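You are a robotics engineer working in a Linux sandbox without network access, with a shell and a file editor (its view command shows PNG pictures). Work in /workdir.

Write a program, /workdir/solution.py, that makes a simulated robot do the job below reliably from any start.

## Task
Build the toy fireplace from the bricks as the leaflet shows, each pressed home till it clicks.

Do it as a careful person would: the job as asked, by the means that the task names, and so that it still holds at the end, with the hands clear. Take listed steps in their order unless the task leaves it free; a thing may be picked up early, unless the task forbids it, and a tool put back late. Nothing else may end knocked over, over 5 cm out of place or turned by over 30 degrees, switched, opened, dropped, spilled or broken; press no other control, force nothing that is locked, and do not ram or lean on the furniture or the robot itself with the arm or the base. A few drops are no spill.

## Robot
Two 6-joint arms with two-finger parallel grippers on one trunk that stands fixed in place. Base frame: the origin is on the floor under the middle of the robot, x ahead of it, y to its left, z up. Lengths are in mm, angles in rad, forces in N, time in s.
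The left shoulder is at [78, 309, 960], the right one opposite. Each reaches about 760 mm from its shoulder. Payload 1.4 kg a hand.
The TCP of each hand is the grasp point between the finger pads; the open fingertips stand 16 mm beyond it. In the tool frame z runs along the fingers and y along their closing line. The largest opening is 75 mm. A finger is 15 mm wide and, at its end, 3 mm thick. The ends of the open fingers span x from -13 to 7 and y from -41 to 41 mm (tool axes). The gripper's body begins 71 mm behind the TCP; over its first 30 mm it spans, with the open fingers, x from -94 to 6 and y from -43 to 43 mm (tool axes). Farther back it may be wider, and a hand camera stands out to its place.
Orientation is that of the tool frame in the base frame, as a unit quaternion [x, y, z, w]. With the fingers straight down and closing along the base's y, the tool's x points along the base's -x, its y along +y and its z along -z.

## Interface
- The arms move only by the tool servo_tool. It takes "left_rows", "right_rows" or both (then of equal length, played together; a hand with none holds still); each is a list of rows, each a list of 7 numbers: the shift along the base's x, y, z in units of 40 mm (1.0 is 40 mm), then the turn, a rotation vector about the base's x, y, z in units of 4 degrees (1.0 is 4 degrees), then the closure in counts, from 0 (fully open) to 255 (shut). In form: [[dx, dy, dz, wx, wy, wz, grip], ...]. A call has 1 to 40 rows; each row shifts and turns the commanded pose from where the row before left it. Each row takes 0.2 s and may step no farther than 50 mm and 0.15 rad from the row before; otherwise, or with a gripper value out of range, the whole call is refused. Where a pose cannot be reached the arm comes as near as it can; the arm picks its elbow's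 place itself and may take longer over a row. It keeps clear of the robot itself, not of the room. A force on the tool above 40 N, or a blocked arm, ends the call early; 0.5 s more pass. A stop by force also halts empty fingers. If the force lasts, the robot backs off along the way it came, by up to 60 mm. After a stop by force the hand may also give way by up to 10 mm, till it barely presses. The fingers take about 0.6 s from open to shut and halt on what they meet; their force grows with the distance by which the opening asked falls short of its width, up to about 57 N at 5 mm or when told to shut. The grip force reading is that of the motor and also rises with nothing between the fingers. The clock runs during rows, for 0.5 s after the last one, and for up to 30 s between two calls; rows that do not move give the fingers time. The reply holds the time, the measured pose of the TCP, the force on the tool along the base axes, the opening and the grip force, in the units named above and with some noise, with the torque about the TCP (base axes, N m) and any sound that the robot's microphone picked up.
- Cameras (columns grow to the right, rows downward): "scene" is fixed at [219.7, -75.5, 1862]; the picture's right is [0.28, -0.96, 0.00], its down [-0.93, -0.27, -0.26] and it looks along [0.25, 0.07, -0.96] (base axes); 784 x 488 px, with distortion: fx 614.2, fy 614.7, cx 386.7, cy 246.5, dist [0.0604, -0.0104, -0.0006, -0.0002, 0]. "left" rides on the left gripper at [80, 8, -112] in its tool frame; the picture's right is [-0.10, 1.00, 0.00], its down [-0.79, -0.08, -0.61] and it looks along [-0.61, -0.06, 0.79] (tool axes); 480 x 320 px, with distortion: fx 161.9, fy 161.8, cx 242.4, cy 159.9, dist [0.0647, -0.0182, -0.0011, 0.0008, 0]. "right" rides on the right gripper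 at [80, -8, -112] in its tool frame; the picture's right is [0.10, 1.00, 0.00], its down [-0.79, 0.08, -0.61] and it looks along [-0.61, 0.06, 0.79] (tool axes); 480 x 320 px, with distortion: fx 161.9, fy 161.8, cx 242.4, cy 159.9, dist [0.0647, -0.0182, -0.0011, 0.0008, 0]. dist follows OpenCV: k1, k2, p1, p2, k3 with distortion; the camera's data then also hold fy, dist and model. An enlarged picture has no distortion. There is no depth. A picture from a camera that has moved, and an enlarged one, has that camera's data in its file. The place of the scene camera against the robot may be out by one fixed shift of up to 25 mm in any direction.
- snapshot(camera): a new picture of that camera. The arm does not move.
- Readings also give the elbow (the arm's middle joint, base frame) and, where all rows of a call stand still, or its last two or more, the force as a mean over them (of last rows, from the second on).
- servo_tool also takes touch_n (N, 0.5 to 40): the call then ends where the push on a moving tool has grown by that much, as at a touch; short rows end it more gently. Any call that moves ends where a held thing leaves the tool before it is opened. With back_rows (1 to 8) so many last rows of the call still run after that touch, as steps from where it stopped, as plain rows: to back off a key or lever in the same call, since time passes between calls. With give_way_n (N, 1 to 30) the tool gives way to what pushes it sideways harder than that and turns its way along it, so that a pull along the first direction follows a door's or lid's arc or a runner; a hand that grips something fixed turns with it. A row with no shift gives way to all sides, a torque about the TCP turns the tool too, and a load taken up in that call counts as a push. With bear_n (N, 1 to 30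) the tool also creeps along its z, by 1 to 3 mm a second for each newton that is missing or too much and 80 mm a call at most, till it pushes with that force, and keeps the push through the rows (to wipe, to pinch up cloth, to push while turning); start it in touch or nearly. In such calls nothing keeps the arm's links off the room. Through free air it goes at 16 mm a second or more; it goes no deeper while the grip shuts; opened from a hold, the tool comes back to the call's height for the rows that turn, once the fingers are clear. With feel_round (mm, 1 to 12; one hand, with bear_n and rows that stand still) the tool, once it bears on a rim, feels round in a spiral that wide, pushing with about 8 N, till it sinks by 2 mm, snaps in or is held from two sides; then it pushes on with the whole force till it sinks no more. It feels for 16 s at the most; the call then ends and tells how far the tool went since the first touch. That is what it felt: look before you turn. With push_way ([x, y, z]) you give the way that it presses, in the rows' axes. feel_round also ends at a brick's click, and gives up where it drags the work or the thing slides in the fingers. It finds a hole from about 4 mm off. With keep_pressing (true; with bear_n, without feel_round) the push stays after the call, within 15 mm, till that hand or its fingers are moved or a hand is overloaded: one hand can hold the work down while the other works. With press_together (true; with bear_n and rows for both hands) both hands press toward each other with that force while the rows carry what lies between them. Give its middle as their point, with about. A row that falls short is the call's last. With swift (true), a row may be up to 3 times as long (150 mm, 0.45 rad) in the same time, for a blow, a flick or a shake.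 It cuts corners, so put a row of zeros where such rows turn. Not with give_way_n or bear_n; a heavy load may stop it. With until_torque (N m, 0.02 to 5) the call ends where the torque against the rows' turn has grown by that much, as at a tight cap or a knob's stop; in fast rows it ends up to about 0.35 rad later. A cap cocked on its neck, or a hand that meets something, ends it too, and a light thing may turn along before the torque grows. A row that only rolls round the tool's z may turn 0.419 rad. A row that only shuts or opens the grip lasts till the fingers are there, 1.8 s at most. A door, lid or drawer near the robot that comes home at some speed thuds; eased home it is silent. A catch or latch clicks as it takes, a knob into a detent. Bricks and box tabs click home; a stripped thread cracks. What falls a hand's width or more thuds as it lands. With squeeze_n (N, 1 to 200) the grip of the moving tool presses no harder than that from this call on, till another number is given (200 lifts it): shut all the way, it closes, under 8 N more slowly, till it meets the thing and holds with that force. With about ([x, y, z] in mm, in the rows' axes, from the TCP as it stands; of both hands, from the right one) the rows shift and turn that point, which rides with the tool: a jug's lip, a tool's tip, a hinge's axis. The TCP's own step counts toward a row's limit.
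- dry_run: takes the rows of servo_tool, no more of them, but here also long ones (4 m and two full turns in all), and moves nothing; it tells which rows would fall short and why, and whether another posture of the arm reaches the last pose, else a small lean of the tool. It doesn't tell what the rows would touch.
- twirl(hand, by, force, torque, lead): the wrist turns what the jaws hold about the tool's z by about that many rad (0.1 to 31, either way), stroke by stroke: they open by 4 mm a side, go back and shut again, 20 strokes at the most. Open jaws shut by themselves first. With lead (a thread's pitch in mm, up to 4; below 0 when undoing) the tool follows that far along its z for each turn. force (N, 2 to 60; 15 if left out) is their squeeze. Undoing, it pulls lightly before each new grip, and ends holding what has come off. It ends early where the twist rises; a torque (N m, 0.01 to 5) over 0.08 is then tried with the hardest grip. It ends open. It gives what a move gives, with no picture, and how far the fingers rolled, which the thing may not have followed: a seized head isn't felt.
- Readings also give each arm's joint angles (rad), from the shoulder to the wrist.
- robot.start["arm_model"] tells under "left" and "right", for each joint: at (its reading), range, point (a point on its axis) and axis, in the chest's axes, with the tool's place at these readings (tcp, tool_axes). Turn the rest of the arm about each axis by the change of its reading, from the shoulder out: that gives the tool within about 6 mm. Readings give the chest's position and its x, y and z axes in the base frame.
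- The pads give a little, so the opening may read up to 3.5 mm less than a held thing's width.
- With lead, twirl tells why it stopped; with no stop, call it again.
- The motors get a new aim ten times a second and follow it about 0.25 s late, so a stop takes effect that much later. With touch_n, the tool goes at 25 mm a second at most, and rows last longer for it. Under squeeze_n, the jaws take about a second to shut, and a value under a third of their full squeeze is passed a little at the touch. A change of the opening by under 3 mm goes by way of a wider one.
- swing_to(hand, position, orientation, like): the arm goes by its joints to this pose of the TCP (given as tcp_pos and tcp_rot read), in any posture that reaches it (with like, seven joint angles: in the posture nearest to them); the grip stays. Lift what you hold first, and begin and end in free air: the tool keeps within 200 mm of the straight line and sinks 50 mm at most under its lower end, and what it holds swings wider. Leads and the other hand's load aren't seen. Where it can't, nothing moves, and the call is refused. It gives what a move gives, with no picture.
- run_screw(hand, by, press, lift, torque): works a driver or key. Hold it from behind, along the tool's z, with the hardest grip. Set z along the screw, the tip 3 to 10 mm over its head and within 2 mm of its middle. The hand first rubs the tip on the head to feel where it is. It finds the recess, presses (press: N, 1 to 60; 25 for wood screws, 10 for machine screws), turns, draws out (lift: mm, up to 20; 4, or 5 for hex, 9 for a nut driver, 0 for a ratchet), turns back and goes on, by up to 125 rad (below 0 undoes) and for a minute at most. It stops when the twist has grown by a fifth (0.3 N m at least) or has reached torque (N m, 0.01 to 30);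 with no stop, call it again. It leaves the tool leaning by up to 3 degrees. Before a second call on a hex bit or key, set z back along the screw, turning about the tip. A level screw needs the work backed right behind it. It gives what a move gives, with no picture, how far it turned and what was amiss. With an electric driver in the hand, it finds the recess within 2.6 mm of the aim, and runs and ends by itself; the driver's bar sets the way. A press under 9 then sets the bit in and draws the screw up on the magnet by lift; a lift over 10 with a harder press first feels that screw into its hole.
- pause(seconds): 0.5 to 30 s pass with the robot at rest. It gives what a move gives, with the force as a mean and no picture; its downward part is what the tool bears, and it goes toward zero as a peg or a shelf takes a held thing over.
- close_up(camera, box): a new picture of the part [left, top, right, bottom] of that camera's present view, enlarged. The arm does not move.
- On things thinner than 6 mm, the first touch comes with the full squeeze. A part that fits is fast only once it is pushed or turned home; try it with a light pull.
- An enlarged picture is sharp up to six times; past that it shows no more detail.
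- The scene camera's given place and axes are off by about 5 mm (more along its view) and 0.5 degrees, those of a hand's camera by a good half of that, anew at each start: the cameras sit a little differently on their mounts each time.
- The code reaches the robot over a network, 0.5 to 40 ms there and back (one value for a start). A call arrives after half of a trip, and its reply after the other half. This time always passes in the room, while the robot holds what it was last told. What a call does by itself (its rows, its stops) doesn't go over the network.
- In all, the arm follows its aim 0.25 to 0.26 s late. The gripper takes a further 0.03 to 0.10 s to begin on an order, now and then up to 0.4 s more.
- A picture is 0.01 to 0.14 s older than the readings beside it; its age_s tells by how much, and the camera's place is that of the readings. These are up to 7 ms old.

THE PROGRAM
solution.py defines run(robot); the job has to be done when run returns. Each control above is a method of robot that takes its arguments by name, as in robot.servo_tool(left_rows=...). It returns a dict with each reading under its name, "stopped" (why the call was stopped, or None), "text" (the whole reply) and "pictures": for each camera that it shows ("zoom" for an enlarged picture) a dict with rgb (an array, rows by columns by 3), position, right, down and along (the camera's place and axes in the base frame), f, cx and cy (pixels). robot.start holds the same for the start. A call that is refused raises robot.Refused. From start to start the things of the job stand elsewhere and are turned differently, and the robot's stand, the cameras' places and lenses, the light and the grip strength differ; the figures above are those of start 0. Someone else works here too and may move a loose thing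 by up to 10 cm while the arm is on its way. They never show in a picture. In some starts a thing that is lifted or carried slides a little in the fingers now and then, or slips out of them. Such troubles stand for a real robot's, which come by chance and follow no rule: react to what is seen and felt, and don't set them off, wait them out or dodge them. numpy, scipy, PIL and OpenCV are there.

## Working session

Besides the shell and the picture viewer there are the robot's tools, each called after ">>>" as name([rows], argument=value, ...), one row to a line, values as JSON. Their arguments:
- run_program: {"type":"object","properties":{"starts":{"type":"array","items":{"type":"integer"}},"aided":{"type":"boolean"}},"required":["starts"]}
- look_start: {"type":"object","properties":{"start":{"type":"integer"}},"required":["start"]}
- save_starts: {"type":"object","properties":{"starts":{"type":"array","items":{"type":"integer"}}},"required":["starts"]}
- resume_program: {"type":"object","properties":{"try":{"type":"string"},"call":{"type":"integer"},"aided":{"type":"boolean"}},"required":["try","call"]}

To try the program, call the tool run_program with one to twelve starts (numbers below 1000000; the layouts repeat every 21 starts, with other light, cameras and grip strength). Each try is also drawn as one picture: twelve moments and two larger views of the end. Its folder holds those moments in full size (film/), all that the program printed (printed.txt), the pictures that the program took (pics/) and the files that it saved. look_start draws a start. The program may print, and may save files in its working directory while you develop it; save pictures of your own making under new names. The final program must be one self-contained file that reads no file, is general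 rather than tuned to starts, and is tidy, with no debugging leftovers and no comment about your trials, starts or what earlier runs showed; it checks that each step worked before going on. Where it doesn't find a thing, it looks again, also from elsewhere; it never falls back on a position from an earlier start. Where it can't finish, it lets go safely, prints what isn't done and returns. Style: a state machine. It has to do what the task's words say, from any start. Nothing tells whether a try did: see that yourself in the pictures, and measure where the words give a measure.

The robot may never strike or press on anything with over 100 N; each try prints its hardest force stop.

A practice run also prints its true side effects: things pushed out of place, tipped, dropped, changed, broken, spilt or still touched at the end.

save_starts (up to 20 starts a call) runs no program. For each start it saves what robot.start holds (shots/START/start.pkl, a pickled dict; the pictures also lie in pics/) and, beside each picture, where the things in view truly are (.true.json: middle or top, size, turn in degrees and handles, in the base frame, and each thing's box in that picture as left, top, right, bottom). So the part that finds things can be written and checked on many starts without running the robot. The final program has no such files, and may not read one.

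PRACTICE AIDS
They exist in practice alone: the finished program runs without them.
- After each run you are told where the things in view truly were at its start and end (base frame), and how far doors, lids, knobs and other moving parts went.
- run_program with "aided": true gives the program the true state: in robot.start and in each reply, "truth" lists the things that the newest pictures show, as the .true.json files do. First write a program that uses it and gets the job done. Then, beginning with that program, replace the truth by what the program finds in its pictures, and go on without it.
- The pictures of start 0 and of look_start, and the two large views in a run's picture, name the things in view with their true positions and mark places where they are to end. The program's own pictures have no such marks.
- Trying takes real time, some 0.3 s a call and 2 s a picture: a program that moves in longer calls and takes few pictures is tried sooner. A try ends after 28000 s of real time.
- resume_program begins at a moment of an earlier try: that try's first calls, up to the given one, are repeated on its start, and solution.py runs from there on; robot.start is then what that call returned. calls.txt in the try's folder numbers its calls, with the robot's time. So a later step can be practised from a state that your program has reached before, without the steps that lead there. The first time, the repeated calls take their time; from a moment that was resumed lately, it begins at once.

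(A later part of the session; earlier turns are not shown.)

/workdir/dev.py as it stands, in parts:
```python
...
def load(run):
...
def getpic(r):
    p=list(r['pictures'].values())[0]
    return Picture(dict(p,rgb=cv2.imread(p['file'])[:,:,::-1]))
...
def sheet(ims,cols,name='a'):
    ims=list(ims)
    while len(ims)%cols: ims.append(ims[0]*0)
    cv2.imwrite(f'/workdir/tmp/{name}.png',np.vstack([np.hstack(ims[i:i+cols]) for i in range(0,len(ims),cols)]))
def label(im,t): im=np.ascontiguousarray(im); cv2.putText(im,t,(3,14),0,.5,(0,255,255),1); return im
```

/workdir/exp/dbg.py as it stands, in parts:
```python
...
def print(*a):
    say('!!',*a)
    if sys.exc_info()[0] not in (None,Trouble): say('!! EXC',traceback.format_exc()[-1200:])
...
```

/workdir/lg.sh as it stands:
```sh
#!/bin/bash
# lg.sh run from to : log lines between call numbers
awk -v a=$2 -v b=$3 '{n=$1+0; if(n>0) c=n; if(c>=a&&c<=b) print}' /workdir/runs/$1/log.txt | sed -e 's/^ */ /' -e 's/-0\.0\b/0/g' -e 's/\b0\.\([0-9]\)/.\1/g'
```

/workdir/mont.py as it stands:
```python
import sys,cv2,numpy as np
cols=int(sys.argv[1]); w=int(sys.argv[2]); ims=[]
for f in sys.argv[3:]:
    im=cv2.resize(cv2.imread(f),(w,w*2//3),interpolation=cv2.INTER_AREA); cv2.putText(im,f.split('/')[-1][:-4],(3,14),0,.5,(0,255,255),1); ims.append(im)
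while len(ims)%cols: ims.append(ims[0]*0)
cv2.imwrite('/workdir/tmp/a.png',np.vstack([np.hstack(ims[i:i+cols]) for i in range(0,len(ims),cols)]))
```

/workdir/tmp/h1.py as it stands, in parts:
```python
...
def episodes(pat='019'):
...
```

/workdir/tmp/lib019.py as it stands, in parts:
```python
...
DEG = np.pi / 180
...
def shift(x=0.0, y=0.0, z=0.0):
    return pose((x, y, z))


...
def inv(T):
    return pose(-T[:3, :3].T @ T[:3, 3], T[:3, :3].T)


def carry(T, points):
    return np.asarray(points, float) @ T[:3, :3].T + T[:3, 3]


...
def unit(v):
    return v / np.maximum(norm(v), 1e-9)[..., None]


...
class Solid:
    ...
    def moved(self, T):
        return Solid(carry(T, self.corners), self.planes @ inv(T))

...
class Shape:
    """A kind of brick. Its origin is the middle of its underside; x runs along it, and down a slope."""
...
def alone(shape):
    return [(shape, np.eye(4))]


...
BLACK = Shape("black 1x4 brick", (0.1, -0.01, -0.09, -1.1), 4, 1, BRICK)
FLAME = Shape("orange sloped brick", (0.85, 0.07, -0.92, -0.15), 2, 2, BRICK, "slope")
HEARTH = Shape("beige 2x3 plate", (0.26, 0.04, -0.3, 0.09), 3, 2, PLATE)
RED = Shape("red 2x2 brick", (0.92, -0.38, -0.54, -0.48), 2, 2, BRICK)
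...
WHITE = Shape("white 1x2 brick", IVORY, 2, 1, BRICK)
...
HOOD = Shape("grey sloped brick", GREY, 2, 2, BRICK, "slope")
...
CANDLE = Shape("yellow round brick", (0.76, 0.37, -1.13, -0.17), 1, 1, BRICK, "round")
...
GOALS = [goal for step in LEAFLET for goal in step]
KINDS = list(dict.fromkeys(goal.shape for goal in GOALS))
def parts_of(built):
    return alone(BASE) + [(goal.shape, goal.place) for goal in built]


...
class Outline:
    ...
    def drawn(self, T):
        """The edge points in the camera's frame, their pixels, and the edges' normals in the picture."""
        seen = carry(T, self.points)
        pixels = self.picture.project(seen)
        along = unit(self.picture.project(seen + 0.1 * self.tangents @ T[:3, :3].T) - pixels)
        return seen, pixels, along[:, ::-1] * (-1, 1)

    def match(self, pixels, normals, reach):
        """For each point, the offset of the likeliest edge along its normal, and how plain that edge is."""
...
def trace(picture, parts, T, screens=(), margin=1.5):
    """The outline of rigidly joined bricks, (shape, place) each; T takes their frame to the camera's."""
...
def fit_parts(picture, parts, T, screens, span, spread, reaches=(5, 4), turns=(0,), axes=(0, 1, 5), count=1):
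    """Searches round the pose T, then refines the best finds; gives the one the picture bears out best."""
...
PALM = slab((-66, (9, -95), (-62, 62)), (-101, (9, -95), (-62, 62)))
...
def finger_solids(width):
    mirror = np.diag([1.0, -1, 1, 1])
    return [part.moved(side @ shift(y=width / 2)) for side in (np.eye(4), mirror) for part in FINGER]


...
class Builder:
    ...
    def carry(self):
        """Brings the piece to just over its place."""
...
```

View /workdir/tmp/a.png

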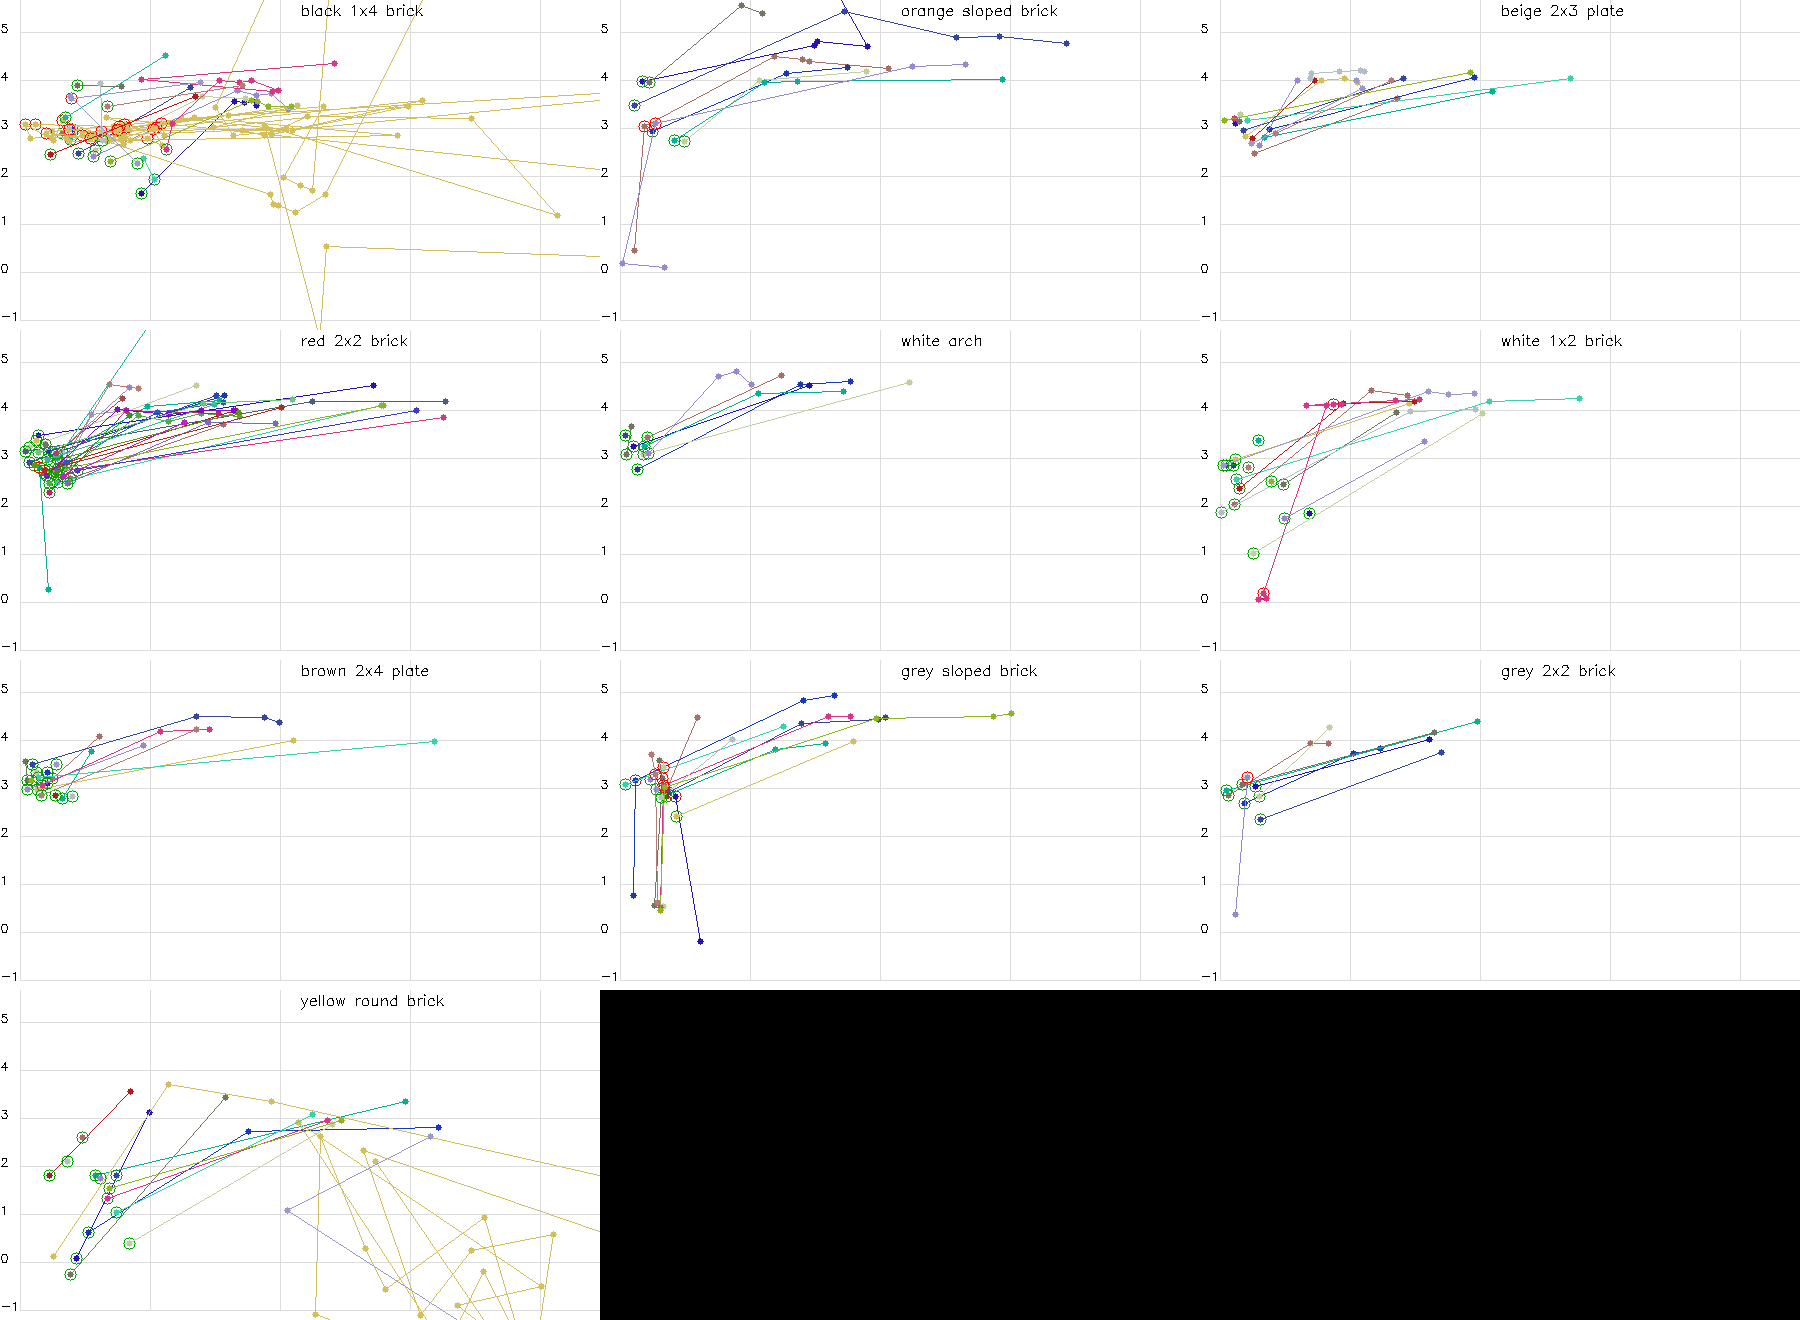

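```bash
cd /workdir && cat > tmp/h2.py <<'EOF'
from dev import *
sys.path.insert(0,'/workdir/tmp')
from h1 import episodes
D=[];LL={}
for run,ep in episodes():
    if run not in LL: LL[run]=load(run)[1]
    for i,e in enumerate(ep):
        if e['t']=='gauge' and e['caller']=='feel' and e['holding']:
            nxt=ep[i+1] if i+1<len(ep) else {}
            ok=nxt.get('t')=='push' and (nxt['clicked'] or ep[i+2]['off'][2]<1) or (run=='019_start14' and e['n'] in(124,293)) or (GOALS[e['goal']].shape is HEARTH and nxt.get('caller')=='check')
            if ok:
                e['run']=run; e['pic']=getpic(LL[run][e['n']-1][2]); e['pic'].soft=None; D.append(e)
pickle.dump(D,open('tmp/eng.pkl','wb'))
for kind in KINDS:
    out=[]
    for e in D:
        if GOALS[e['goal']].shape is kind:
            ray=unit(carry(e['target'],kind.middle)+e['off']-e['cam'][:3,3]); d=e['off'][:2]@ray[:2]/(ray[:2]@ray[:2])
            out.append((e['run'][9:],e['tilt'],d,np.cross(unit(ray[:2]),e['off'][:2]),e['off'][2]-d*ray[2]))
    a=np.array([o[2:] for o in out]); print(kind.name,len(a),'depth,side,z',a.mean(0),a.std(0))
    if kind in(BLACK,CANDLE,WHITE): print('   ',' '.join('%s/%d:%.1f'%o[:3] for o in out))
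EOF
./py tmp/h2.py 2>&1 | grep -v Deprec
```

```text
  out.append((e['run'][9:],e['tilt'],d,np.cross(unit(ray[:2]),e['off'][:2]),e['off'][2]-d*ray[2]))
black 1x4 brick 18 depth,side,z [1.06 0.13 3.37] [0.79 0.2  0.21]
    1/0:0.5 1/0:0.6 10/0:1.7 10/0:1.0 11/0:0.7 11/0:-0.6 12/0:1.1 12/0:0.8 14/20:2.5 14/20:2.6 17/0:1.8 17/-10:0.6 18/20:1.5 18/0:1.1 4/0:1.3 4/10:1.3 5/20:0.8 5/30:-0.3
orange sloped brick 8 depth,side,z [0.05 0.01 3.23] [0.64 0.06 0.33]
beige 2x3 plate 16 depth,side,z [0.3  0.   3.25] [0.44 0.07 0.14]
red 2x2 brick 32 depth,side,z [0.24 0.03 3.07] [0.3  0.15 0.24]
white arch 8 depth,side,z [-0.17  0.03  3.03] [0.13 0.08 0.24]
white 1x2 brick 16 depth,side,z [0.32 0.01 2.51] [0.39 0.06 0.76]
    1/0:0.2 1/20:0.1 10/0:1.3 10/0:0.4 11/10:0.4 11/10:0.7 12/0:0.9 12/0:0.0 17/0:-0.2 17/0:0.2 18/0:-0.3 18/20:0.4 4/0:-0.0 4/10:0.6 5/20:0.0 5/10:0.3
brown 2x4 plate 16 depth,side,z [0.27 0.04 3.33] [0.22 0.06 0.2 ]
grey sloped brick 16 depth,side,z [0.49 0.02 3.39] [0.23 0.11 0.23]
grey 2x2 brick 8 depth,side,z [0.25 0.   3.06] [0.18 0.1  0.22]
yellow round brick 13 depth,side,z [ 1.08 -0.    2.19] [0.33 0.08 0.78]
    1/0:0.9 1/-10:1.3 10/0:0.8 10/0:1.6 11/0:1.0 11/-10:0.9 12/0:1.1 12/0:1.4 17/0:1.4 18/0:0.4 18/0:1.2 4/0:0.7 4/0:1.2
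```

```bash
cd /workdir && cat > tmp/h3.py <<'EOF'
from dev import *
D=pickle.load(open('tmp/eng.pkl','rb'))
def prep(e):
    p=e['pic']; p.soft=cv2.GaussianBlur(p.rgb.astype(np.float32),(0,0),0.7)+20
    kind=GOALS[e['goal']].shape; parts=parts_of([GOALS[k] for k in e['built']]); MT=inv(e['cam'])
    sc=[s.moved(inv(e['eye'])) for s in finger_solids(e['width'])+[PALM]]
    walls=[s.moved(MT@pl) for k,pl in parts[1:] for s in k.solids]
    return p,kind,parts,MT,sc,walls
if __name__=='__main__':
  ims=[]
  for run,kind_,k in (('14',BLACK,0),('10',BLACK,0),('17',BLACK,0),('10',CANDLE,1),('12',CANDLE,1),('17',CANDLE,0)):
    e=[e for e in D if e['run']=='019_start'+run and GOALS[e['goal']].shape is kind_][k]
    p,kind,parts,MT,sc,walls=prep(e)
    ray=unit(carry(e['target'],kind.middle)+e['off']-e['cam'][:3,3]); d=e['off'][:2]@ray[:2]/(ray[:2]@ray[:2])
    T=MT@shift(*-d*ray)@inv(MT)@e['piece']
    o=trace(p,alone(kind),T,sc+walls); seen,px,nr=o.drawn(T); off,pl=o.match(px,nr,3)
    lo=px.min(0)-12; K=min(800/(np.ptp(px[:,1])+24),600/(np.ptp(px[:,0])+24))
    M=np.array([[K,0,-lo[0]*K],[0,K,-lo[1]*K]]); im=cv2.warpAffine((255*(p.rgb[:,:,::-1]/255)**(.55 if kind is BLACK else 1)).astype(np.uint8),M,(600,800),flags=cv2.INTER_CUBIC)
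    for q,n,f,w in zip(px,nr,off,pl):
        a=((q-lo)*K).round().astype(int); b=((q+n*f*3-lo)*K).round().astype(int)
        cv2.circle(im,tuple(a),1,(255,255,0),-1)
        if w>.3: cv2.line(im,tuple(a),tuple(b),(0,0,255))
    ims.append(label(im,'%s d=%.1f px/mm %.1f'%(run,d,p.f/T[2,3])))
  sheet(ims,3)
EOF
./py tmp/h3.py
```

```text
(no output)
```

View /workdir/tmp/a.png

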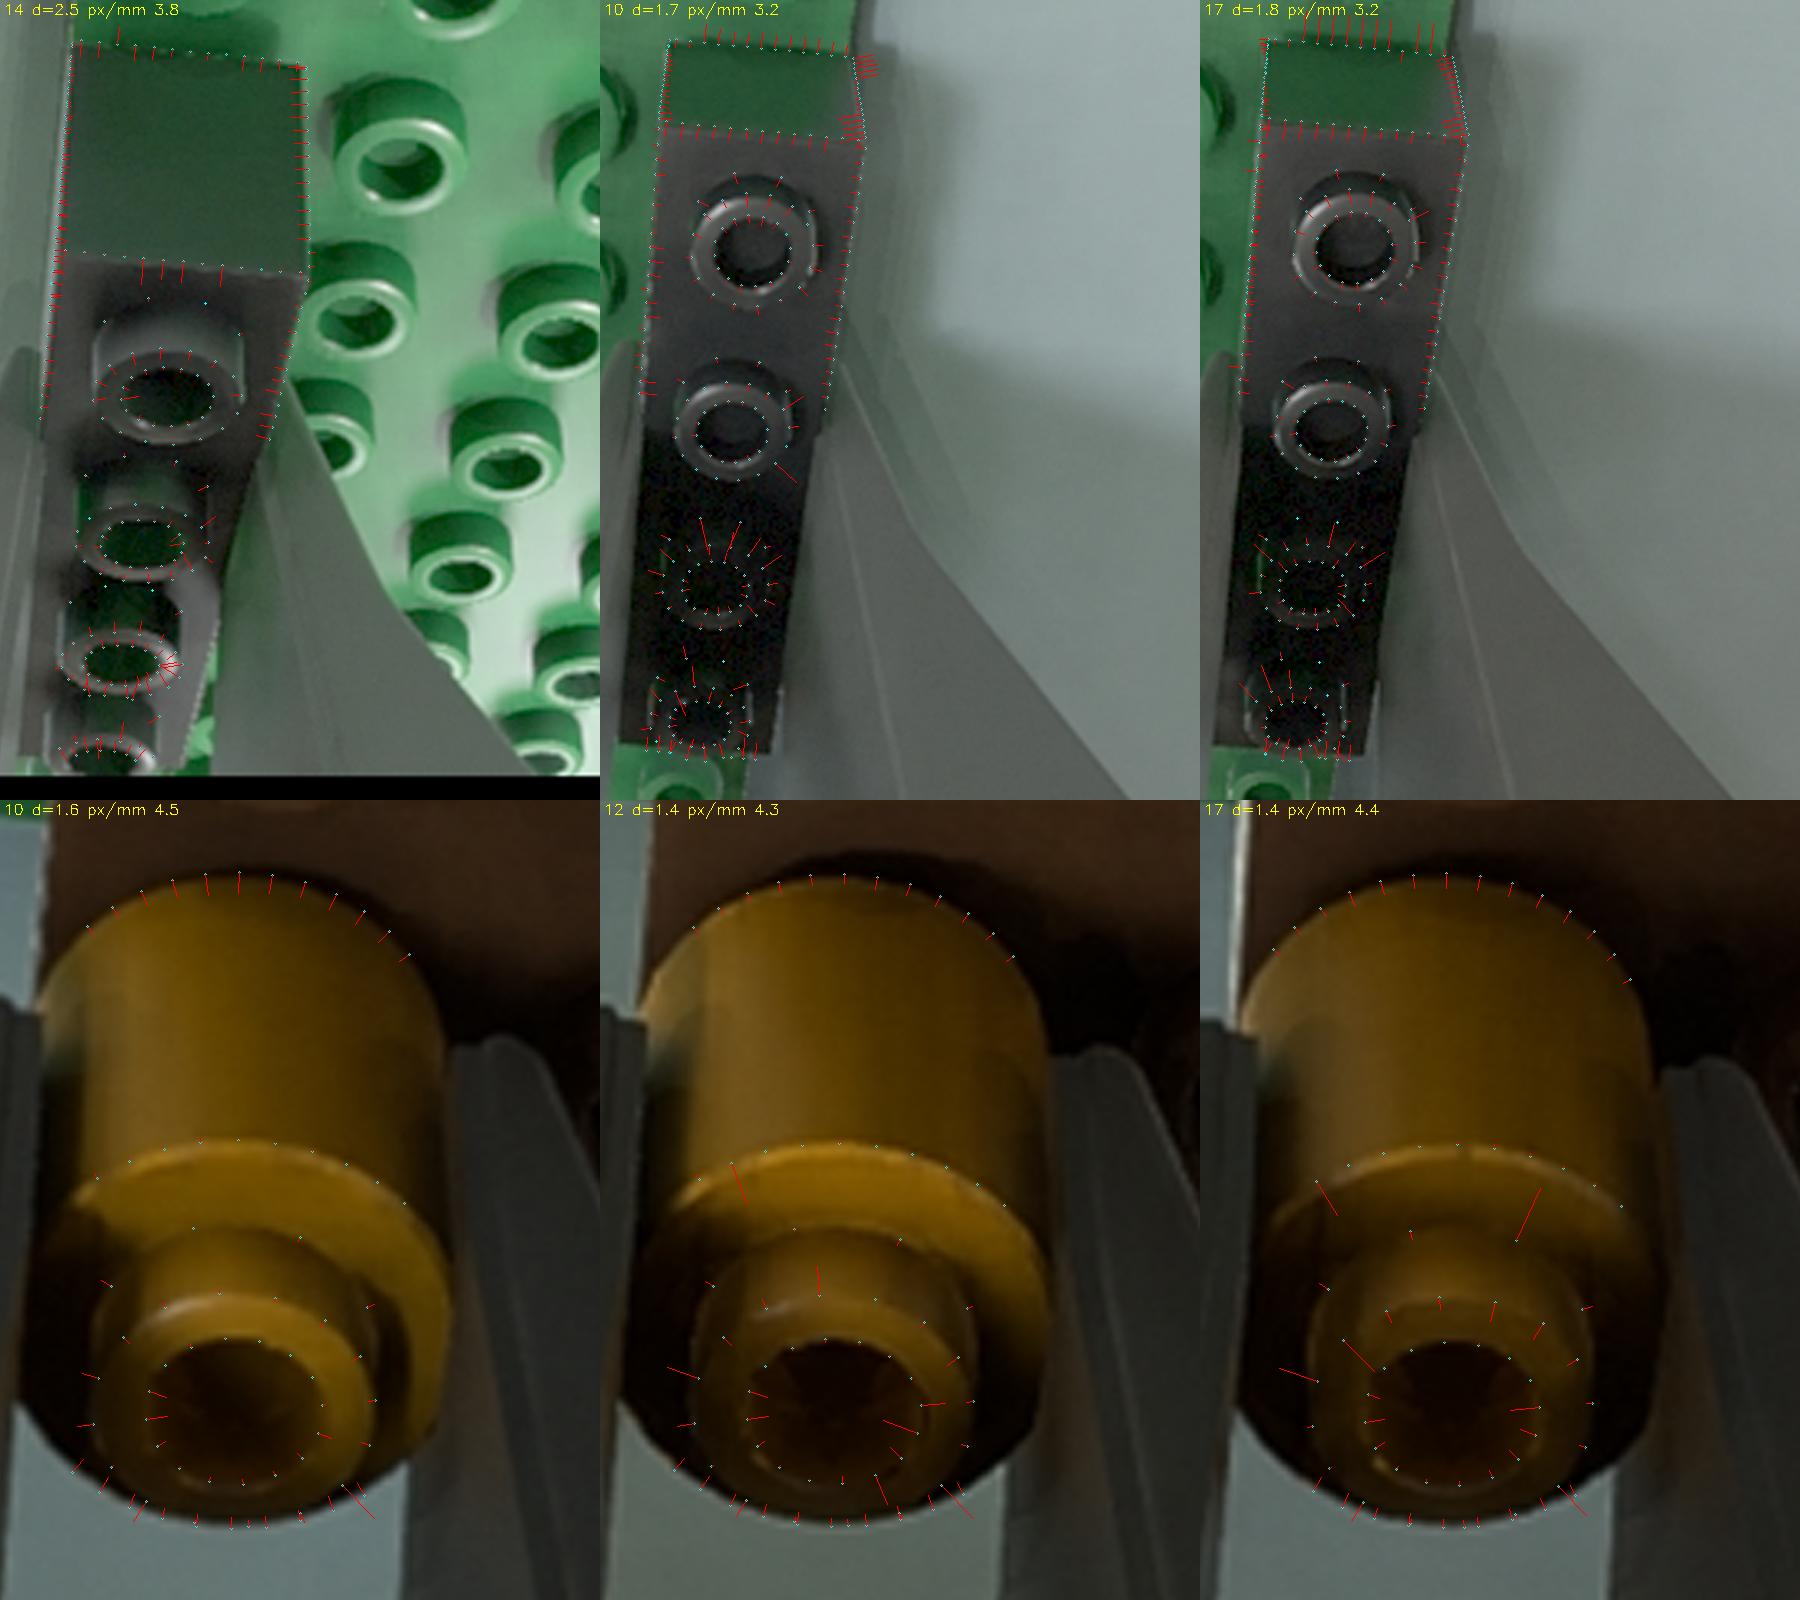

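```bash
cd /workdir && cat > tmp/h4.py <<'EOF'
from dev import *
sys.path.insert(0,'/workdir/tmp')
from h3 import D,prep
def variant(k,seam,dz):
    lib.SEAM=seam; n=np.round((k.half+.2)/8).astype(int); s=Shape(k.name,k.colour,n[0],n[1],k.height,k.form); lib.SEAM=.2
    s.edges[:,2]=np.where(~s.on_stud&(s.edges[:,2]>k.height-.01),k.height-dz,s.edges[:,2])
    return s
for kind in (BLACK,CANDLE,WHITE,HOOD,RED,FLAME):
  for seam,dz in ((.2,0),(.25,0),(.3,0),(.35,0),(.25,.1),(.3,.1)):
    s=variant(kind,seam,dz); out=[]
    for e in D:
        if GOALS[e['goal']].shape is not kind: continue
        p,_,parts,MT,sc,walls=prep(e); T=e['piece']
        for _ in range(2): f=fit_parts(p,alone(s),T,sc+walls,0,(.7,.7,.7,.01,.01,.01)); T=f.T
        off=(e['cam']@T-e['target'])[:3,3]
        ray=unit(carry(e['target'],kind.middle)+off-e['cam'][:3,3]); d=off[:2]@ray[:2]/(ray[:2]@ray[:2]); out.append((d,off[2]-d*ray[2],f.quality))
    a=np.array(out); print(kind.name,seam,dz,a.mean(0),a.std(0),a[:,0].min().round(1),a[:,0].max().round(1))
EOF
time ./py tmp/h4.py
```

```text
black 1x4 brick 0.2 0 [1.13 3.39 0.83] [0.82 0.22 0.04] -0.5 2.7
black 1x4 brick 0.25 0 [0.87 3.35 0.84] [0.82 0.21 0.04] -0.7 2.5
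black 1x4 brick 0.3 0 [0.54 3.29 0.84] [0.78 0.2  0.04] -1.0 2.0
black 1x4 brick 0.35 0 [0.23 3.23 0.84] [0.78 0.19 0.04] -1.3 1.6
black 1x4 brick 0.25 0.1 [0.85 3.35 0.84] [0.79 0.2  0.04] -0.8 2.2
black 1x4 brick 0.3 0.1 [0.54 3.3  0.84] [0.77 0.19 0.04] -1.0 1.8
yellow round brick 0.2 0 [0.95 2.18 0.87] [0.33 0.79 0.03] 0.3 1.4
yellow round brick 0.25 0 [0.74 2.14 0.86] [0.38 0.75 0.04] -0.0 1.3
yellow round brick 0.3 0 [0.57 2.11 0.84] [0.45 0.71 0.04] -0.3 1.4
yellow round brick 0.35 0 [0.48 2.07 0.82] [0.52 0.67 0.04] -0.5 1.5
yellow round brick 0.25 0.1 [0.76 2.18 0.87] [0.4  0.73 0.03] -0.0 1.4
yellow round brick 0.3 0.1 [0.58 2.13 0.85] [0.44 0.71 0.04] -0.3 1.4
white 1x2 brick 0.2 0 [0.34 2.51 0.88] [0.41 0.77 0.04] -0.3 1.4
white 1x2 brick 0.25 0 [0.1  2.5  0.87] [0.47 0.76 0.04] -0.7 0.9
white 1x2 brick 0.3 0 [-0.11  2.49  0.86] [0.56 0.77 0.04] -1.1 0.6
white 1x2 brick 0.35 0 [-0.29  2.47  0.85] [0.65 0.77 0.05] -1.5 0.5
white 1x2 brick 0.25 0.1 [0.16 2.55 0.87] [0.51 0.76 0.04] -0.7 0.9
white 1x2 brick 0.3 0.1 [-0.04  2.53  0.86] [0.61 0.76 0.04] -1.1 0.8
grey sloped brick 0.2 0 [0.52 3.39 0.87] [0.24 0.24 0.03] -0.0 0.8
grey sloped brick 0.25 0 [0.28 3.39 0.86] [0.25 0.27 0.04] -0.3 0.6
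grey sloped brick 0.3 0 [0.05 3.38 0.85] [0.3  0.3  0.04] -0.6 0.5
grey sloped brick 0.35 0 [-0.16  3.36  0.84] [0.35 0.34 0.04] -0.8 0.4
grey sloped brick 0.25 0.1 [0.29 3.4  0.86] [0.29 0.27 0.03] -0.3 0.7
grey sloped brick 0.3 0.1 [0.08 3.39 0.85] [0.33 0.3  0.03] -0.6 0.6
red 2x2 brick 0.2 0 [0.25 3.07 0.86] [0.31 0.24 0.04] -0.3 0.8
red 2x2 brick 0.25 0 [-0.08  3.02  0.85] [0.31 0.24 0.04] -0.6 0.5
red 2x2 brick 0.3 0 [-0.41  2.97  0.85] [0.32 0.24 0.04] -1.0 0.1
red 2x2 brick 0.35 0 [-0.72  2.92  0.85] [0.32 0.24 0.04] -1.3 -0.2
red 2x2 brick 0.25 0.1 [-0.1   3.05  0.85] [0.31 0.25 0.04] -0.7 0.5
red 2x2 brick 0.3 0.1 [-0.42  3.    0.85] [0.32 0.25 0.03] -1.0 0.1
orange sloped brick 0.2 0 [-0.01  3.2   0.78] [0.72 0.35 0.06] -1.4 0.9
orange sloped brick 0.25 0 [-0.14  3.26  0.77] [0.66 0.41 0.06] -1.4 0.9
orange sloped brick 0.3 0 [-0.27  3.32  0.77] [0.66 0.47 0.05] -1.4 0.9
orange sloped brick 0.35 0 [-0.35  3.4   0.76] [0.7  0.56 0.05] -1.3 0.9
orange sloped brick 0.25 0.1 [-0.2   3.26  0.78] [0.65 0.4  0.05] -1.4 0.8
orange sloped brick 0.3 0.1 [-0.31  3.33  0.77] [0.66 0.48 0.05] -1.4 0.8
real	0m16.792s
user	0m16.561s
sys	0m0.228s
```

```bash
cd /workdir && cat > tmp/h5.py <<'EOF'
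from dev import *
sys.path.insert(0,'/workdir/tmp')
from h1 import episodes
for run,ep in episodes():
    kind=GOALS[ep[0]['goal']].shape
    if kind is CANDLE and len(ep)>14:
        L=load(run)[1]
        print(run,ep[0]['goal'],'tilt',ep[0]['tilt'])
        for e in ep:
            if e['t']=='gauge':
                ray=unit(carry(e['target'],kind.middle)+e['off']-e['cam'][:3,3])
                tr=[(t['centre'],t['tilt']) for t in L[e['n']-1][2]['truth'] if 'round' in t['name'] or 'base' in t['name']]
                print('  ',e['n'],e['caller'][:4],e['off'],'ray',ray,'lean',(e['cam']@e['piece'])[:2,2]/DEG,'F%.0f'%e['force'][2],'w',e['width'],tr)
            elif e['t']!='nudge': print('  ',e)
EOF
./py tmp/h5.py | sed -e 's/  */ /g' -e 's/\.0,/,/g' | cut -c1-140
```

```text
019_start17 17 tilt 0
 691 line [ 1.52 -1.02 12.58] ray [-0.33 -0.43 -0.84] lean [-0.64 -0.94] F0 w 14.1 [([510, -183, 745.0], 0)]
 693 line [ 1.46 -0.64 6.7 ] ray [-0.34 -0.45 -0.83] lean [-0.15 0.23] F1 w 14.1 [([510, -183, 745.0], 0)]
 695 line [ 1.25 -0.05 7.32] ray [-0.34 -0.45 -0.83] lean [-0.59 0.44] F0 w 14.1 [([510, -183, 745.0], 0)]
 697 feel [ 0.62 -2.67 2.1 ] ray [-0.35 -0.45 -0.82] lean [-0.01 0.71] F2 w 14.1 [([510, -183, 745.0], 0)]
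 699 feel [-2.16 -2.97 -1.66] ray [-0.35 -0.46 -0.82] lean [2.02 1.36] F1 w 14.1 [([510, -182, 745.0], 0)]
 701 feel [-4.14 -4.49 -0.89] ray [-0.33 -0.45 -0.83] lean [1.1 1.71] F1 w 14.1 [([511, -184, 745.0], 0)]
 704 line [-0.87 0.39 8.78] ray [-0.32 -0.42 -0.85] lean [-0.76 -0.89] F-0 w 14.1 [([511, -184, 745.0], 0)]
 706 feel [-1.71 -2.02 2.33] ray [-0.34 -0.45 -0.83] lean [-0.5 0.82] F2 w 14.1 [([511, -184, 745.0], 0)]
 708 feel [-1.76 -2.53 -1.1 ] ray [-0.34 -0.45 -0.83] lean [0.66 1.01] F2 w 14.1 [([512, -185, 745.0], 0)]
 710 feel [-2.75 -2.13 0.24] ray [-0.34 -0.45 -0.83] lean [0.5 1.01] F1 w 14.1 [([512, -186, 745.0], 0)]
 712 feel [-2.36 -3.35 0.58] ray [-0.34 -0.45 -0.83] lean [0.99 1.54] F-0 w 14.1 [([512, -186, 745.0], 0)]
 714 feel [-2.27 -3.24 -2.18] ray [-0.33 -0.45 -0.83] lean [1.06 1.92] F0 w 14.1 [([512, -186, 745.0], 0)]
 716 feel [-1.2 -3.15 -0.9 ] ray [-0.32 -0.44 -0.84] lean [0.6 1.35] F-1 w 14.1 [([512, -186, 745.0], 0)]
 718 feel [-1.65 -3.66 -0.51] ray [-0.32 -0.44 -0.84] lean [0.39 1.37] F-1 w 14.1 [([512, -186, 745.0], 0)]
 721 line [-0.08 1.99 12.46] ray [-0.32 -0.42 -0.85] lean [-0.85 -0.84] F-0 w 14.1 [([512, -186, 745.0], 0)]
 723 line [ 0.27 -0.02 7.29] ray [-0.33 -0.43 -0.84] lean [-0.06 0.25] F-0 w 14.1 [([512, -186, 745.0], 0)]
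 725 feel [ 0.95 -1.92 2.91] ray [-0.33 -0.43 -0.84] lean [0.05 0.49] F4 w 14.1 [([512, -186, 745.0], 0)]
 727 feel [-1.96 -2.63 -1.84] ray [-0.32 -0.44 -0.84] lean [ 1.26 -0.16] F0 w 14.1 [([513, -183, 745.0], 0)]
 729 feel [-1.68 -3.15 -0.2 ] ray [-0.32 -0.45 -0.83] lean [0.01 1.06] F-0 w 14.1 [([513, -184, 745.0], 0)]
 731 feel [-2.09 -3.24 -1.74] ray [-0.33 -0.45 -0.83] lean [0.88 1.75] F0 w 14.1 [([513, -184, 745.0], 0)]
 733 feel [-1.43 -3.27 0.92] ray [-0.32 -0.43 -0.84] lean [0.59 1.16] F-0 w 14.1 [([513, -184, 745.0], 0)]
 735 feel [-0.62 -2.74 -0.57] ray [-0.32 -0.44 -0.84] lean [0.32 1.18] F-0 w 14.1 [([513, -184, 745.0], 0)]
 737 feel [-0.26 -2.65 0.28] ray [-0.32 -0.43 -0.84] lean [0.17 1.05] F-1 w 14.1 [([513, -184, 745.0], 0)]
 745 line [ 0.93 -0.4 13.69] ray [-0.33 -0.43 -0.84] lean [-0.45 0.11] F0 w 14.1 [([513, -184, 745.0], 0)]
 747 line [-0.02 -0.56 7.85] ray [-0.33 -0.43 -0.84] lean [-0.33 0.28] F0 w 14.1 [([513, -184, 745.0], 0)]
 749 feel [-0.07 -2.31 2.62] ray [-0.34 -0.44 -0.83] lean [0.02 0.52] F6 w 14.1 [([513, -184, 745.0], 0)]
 751 feel [-1.32 -1.85 -1.09] ray [-0.33 -0.44 -0.83] lean [ 0.87 -0.02] F2 w 14.1 [([514, -183, 745.0], 0)]
 753 feel [-2.31 -3.31 -2.85] ray [-0.33 -0.45 -0.83] lean [1.06 1.62] F-1 w 14.1 [([513, -182, 745.0], 0)]
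 757 gaug [-2.42 -9.8 -1.62] ray [-0.31 -0.45 -0.84] lean [0.75 1.3 ] F0 w 14.1 [([517, -184, 745.0], 0)]
 757 feel [-2.42 -9.8 -1.62] ray [-0.31 -0.45 -0.84] lean [0.75 1.3 ] F0 w 14.1 [([517, -184, 745.0], 0)]
 760 line [-0.73 0.4 11.84] ray [-0.33 -0.42 -0.85] lean [-0.2 -0.36] F0 w 14.1 [([517, -184, 745.0], 0)]
 762 line [ 0.83 -0.53 7.21] ray [-0.33 -0.42 -0.84] lean [-0.08 0.07] F-0 w 14.1 [([517, -184, 745.0], 0)]
 764 feel [ 1.41 -1.32 3.34] ray [-0.33 -0.43 -0.84] lean [-0.16 0.45] F3 w 14.1 [([517, -184, 745.0], 0)]
 766 feel [-0.72 0.89 3.71] ray [-0.33 -0.42 -0.84] lean [ 0.34 -0.09] F5 w 14.1 [([518, -183, 745.0], 0)]
 768 feel [0.22 0.13 0.11] ray [-0.33 -0.43 -0.84] lean [-0.31 -0.01] F2 w 14.1 [([517, -183, 745.0], 0)]
 772 chec [0.41 0.25 0.1 ] ray [-0.31 -0.28 -0.91] lean [-0.44 -0.4 ] F-1 w 24.2 [([517, -183, 745.0], 0)]
019_start5 17 tilt 20
 724 line [ 0.29 0.87 12.34] ray [-0.78 0.16 -0.61] lean [-0.04 0.01] F1 w 14.5 [([492, -138, 745.0], 0)]
 726 line [0.45 0.9 7.89] ray [-0.78 0.16 -0.61] lean [-0.13 0.02] F1 w 14.5 [([492, -138, 745.0], 0)]
 728 feel [2.37 2.08 2.61] ray [-0.77 0.16 -0.61] lean [-0.57 -0.22] F5 w 14.5 [([492, -138, 745.0], 0)]
 730 feel [-2.05 0.22 1.08] ray [-0.78 0.16 -0.6 ] lean [ 0.23 -0.28] F4 w 14.5 [([491, -138, 745.0], 0)]
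 732 feel [-4.05 0.55 -2.47] ray [-0.77 0.13 -0.63] lean [-1.71 -0.42] F2 w 14.5 [([481, -136, 745.0], 0)]
 734 feel [-4.03 0.54 -2.44] ray [-0.77 0.13 -0.63] lean [-1.84 -0.74] F-1 w 14.5 [([469, -134, 745.0], 0)]
 736 feel [-4.04 0.55 -2.43] ray [-0.77 0.13 -0.63] lean [-1.95 -0.46] F-2 w 14.5 [([457, -132, 745.0], 0)]
 738 feel [-4.02 0.65 -2.05] ray [-0.76 0.15 -0.63] lean [-2.28 -0.34] F-1 w 14.5 [([445, -131, 746.0], 0)]
 740 feel [-3.94 0.67 -1.47] ray [-0.76 0.17 -0.63] lean [-1.86 -0.48] F-1 w 14.5 [([434, -131, 746.0], 1)]
 745 gaug [-3.88 0.59 -1.43] ray [-0.75 0.15 -0.64] lean [-2.52 -0.31] F-3 w 14.5 [([433, -132, 749.0], 3)]
 745 line [-3.88 0.59 -1.43] ray [-0.75 0.15 -0.64] lean [-2.52 -0.31] F-3 w 14.5 [([433, -132, 749.0], 3)]
```

```bash
cd /workdir && ./lg.sh 019_start17 688 731 | grep -v nudge | cut -c1-150; ./lg.sh 019_start5 716 734 | grep -v nudge | cut -c1-150; ./py mont.py 3 620 runs/019_start17/0{697,699,712}_gauge.jpg runs/019_start5/0{728,730,732}_gauge.jpg
```

```text
 688 model [.79] [520.5 -180.0 741.8] -90.2
 691 gauge [.83 .72 .75] [1.52 -1.02 12.58] [.9 -.6 -.2] F 0 [520.4 -179.8 741.0] -90.3 H [1.5 .1 -3.1 -.4 1.9 .2]
 691 CARRY -> SEAT
 693 gauge [.83 .74 .74] [1.46 -.64 6.70] [-.2 -.1 .1] F 1 [520.3 -179.2 741.0] -90.3 H [1.5 .1 -3.1 -.4 2.0 .2]
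 695 gauge [.84 .73 .74] [1.25 -.05 7.32] [-.4 -.6 .1] F 0 [520.0 -178.6 740.8] -90.3 H [1.5 .2 -3.0 .1 2.1 .1]
 697 gauge [.82 .76] [.62 -2.67 2.10] [-.7 0 .1] F 2 [519.6 -178.4 740.6] -90.3 H [1.5 .2 -3.0 .2 2.1 .1]
 699 gauge [.70 .71 .77] [-2.16 -2.97 -1.66] [-1.3 2.0 1.9] F 1 [519.9 -176.8 740.8] -91.4 H [3.5 .4 -5.4 -.1 .7 .1]
 701 gauge [.84 .74 .77] [-4.14 -4.49 -.89] [-1.7 1.1 1.2] F 1 [520.9 -178.1 741.2] -92.0 H [4.1 .5 -5.9 -.2 -.1 .1]
 704 gauge [.85 .67 .73] [-.87 .39 8.78] [.9 -.8 .2] F -0 [521.9 -180.0 741.1] -92.2 H [1.5 .2 -2.9 -.2 1.4 .1]
 706 gauge [.84 .73 .75] [-1.71 -2.02 2.33] [-.8 -.5 .0] F 2 [521.5 -179.4 740.7] -92.2 H [1.2 .2 -2.5 .3 1.9 .1]
 708 gauge [.84 .75 .76] [-1.76 -2.53 -1.10] [-1.0 .7 1.4] F 2 [521.6 -179.4 741.0] -93.0 H [3.0 .5 -4.7 .2 1.0 .1]
 710 gauge [.84 .76] [-2.75 -2.13 .24] [-1.0 .5 .5] F 1 [522.4 -180.3 741.3] -92.9 H [3.0 .5 -4.7 .2 1.0 .1]
 712 gauge [.84 .75 .77] [-2.36 -3.35 .58] [-1.5 1.0 .8] F -0 [522.1 -180.4 741.0] -92.9 H [3.7 .5 -5.5 .0 .2 .1]
 714 gauge [.84 .72 .75] [-2.27 -3.24 -2.18] [-1.9 1.1 .8] F 0 [522.0 -180.7 741.3] -92.9 H [5.1 .6 -7.0 0 -.8 .1]
 716 gauge [.85 .78] [-1.20 -3.15 -.90] [-1.4 .6 .6] F -1 [522.3 -180.6 741.4] -92.9 H [5.0 .6 -6.9 .0 -.8 .1]
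 718 gauge [.85 .78] [-1.65 -3.66 -.51] [-1.4 .4 .7] F -1 [522.5 -181.0 741.9] -93.0 H [5.0 .6 -6.9 .0 -.9 .1]
 721 gauge [.85 .66 .73] [-.08 1.99 12.46] [.8 -.9 .2] F -0 [522.8 -183.0 741.2] -93.2 H [1.0 .1 -1.9 -.1 .8 .1]
 723 gauge [.85 .74 .73] [.27 -.02 7.29] [-.2 -.1 .1] F -0 [522.3 -182.8 741.0] -93.2 H [1.0 .0 -1.9 -.1 .8 .1]
 725 gauge [.84 .78] [.95 -1.92 2.91] [-.5 .0 .0] F 4 [521.9 -181.3 740.7] -93.0 H [1.0 .1 -1.8 -.1 .6 .1]
 727 gauge [.84 .73 .76] [-1.96 -2.63 -1.84] [.2 1.3 3.1] F 0 [522.3 -178.2 741.0] -95.3 H [3.3 .3 -5.0 -.3 .5 .1]
 729 gauge [.85 .76] [-1.68 -3.15 -.20] [-1.1 .0 1.2] F -0 [523.1 -178.7 741.1] -95.7 H [3.3 .3 -5.0 -.3 .5 .1]
 731 gauge [.85 .74 .76] [-2.09 -3.24 -1.74] [-1.7 .9 .6] F 0 [523.1 -178.9 741.5] -95.7 H [4.7 .5 -6.5 0 -.5 .1]
 716 sight [.76] [-1.7 -.5 .5 -.1 0 -.1] z .9
 718 PICK -> CARRY
 720 hand [.74] [1.7 .4 -.5 .6 .6 .1] w 14.5
 721 model [.84] [498.2 -151.1 742.9] 174.2
 724 gauge [.83 .81] [.29 .87 12.34] [0 0 0] F 1 [498.2 -150.8 742.7] 174.1 H [1.6 .4 -.5 .5 .7 .1]
 724 CARRY -> SEAT
 726 gauge [.83 .79] [.45 .90 7.89] [0 -.1 0] F 1 [498.0 -150.2 742.3] 174.2 H [1.6 .4 -.5 .6 .8 .1]
 728 gauge [.82 .75 .74] [2.37 2.08 2.61] [.2 -.6 0] F 5 [497.3 -149.6 742.0] 174.2 H [1.6 .4 -.5 .6 .8 .1]
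 730 gauge [.83 1.00] [-2.05 .22 1.08] [.3 .2 0] F 4 [496.7 -148.8 742.5] 174.5 H [1.6 .4 -.5 .6 .8 .1]
 732 gauge [.82 .73 .76] [-4.05 .55 -2.47] [.4 -1.7 1.9] F 2 [488.0 -148.4 742.6] 173.3 H [3.8 .5 -2.0 .4 .8 .1]
 734 gauge [.83 .75 .74] [-4.03 .54 -2.44] [.7 -1.9 2.5] F -1 [476.3 -146.2 742.9] 171.4 H [3.8 .5 -2.0 .4 .8 .1]
```

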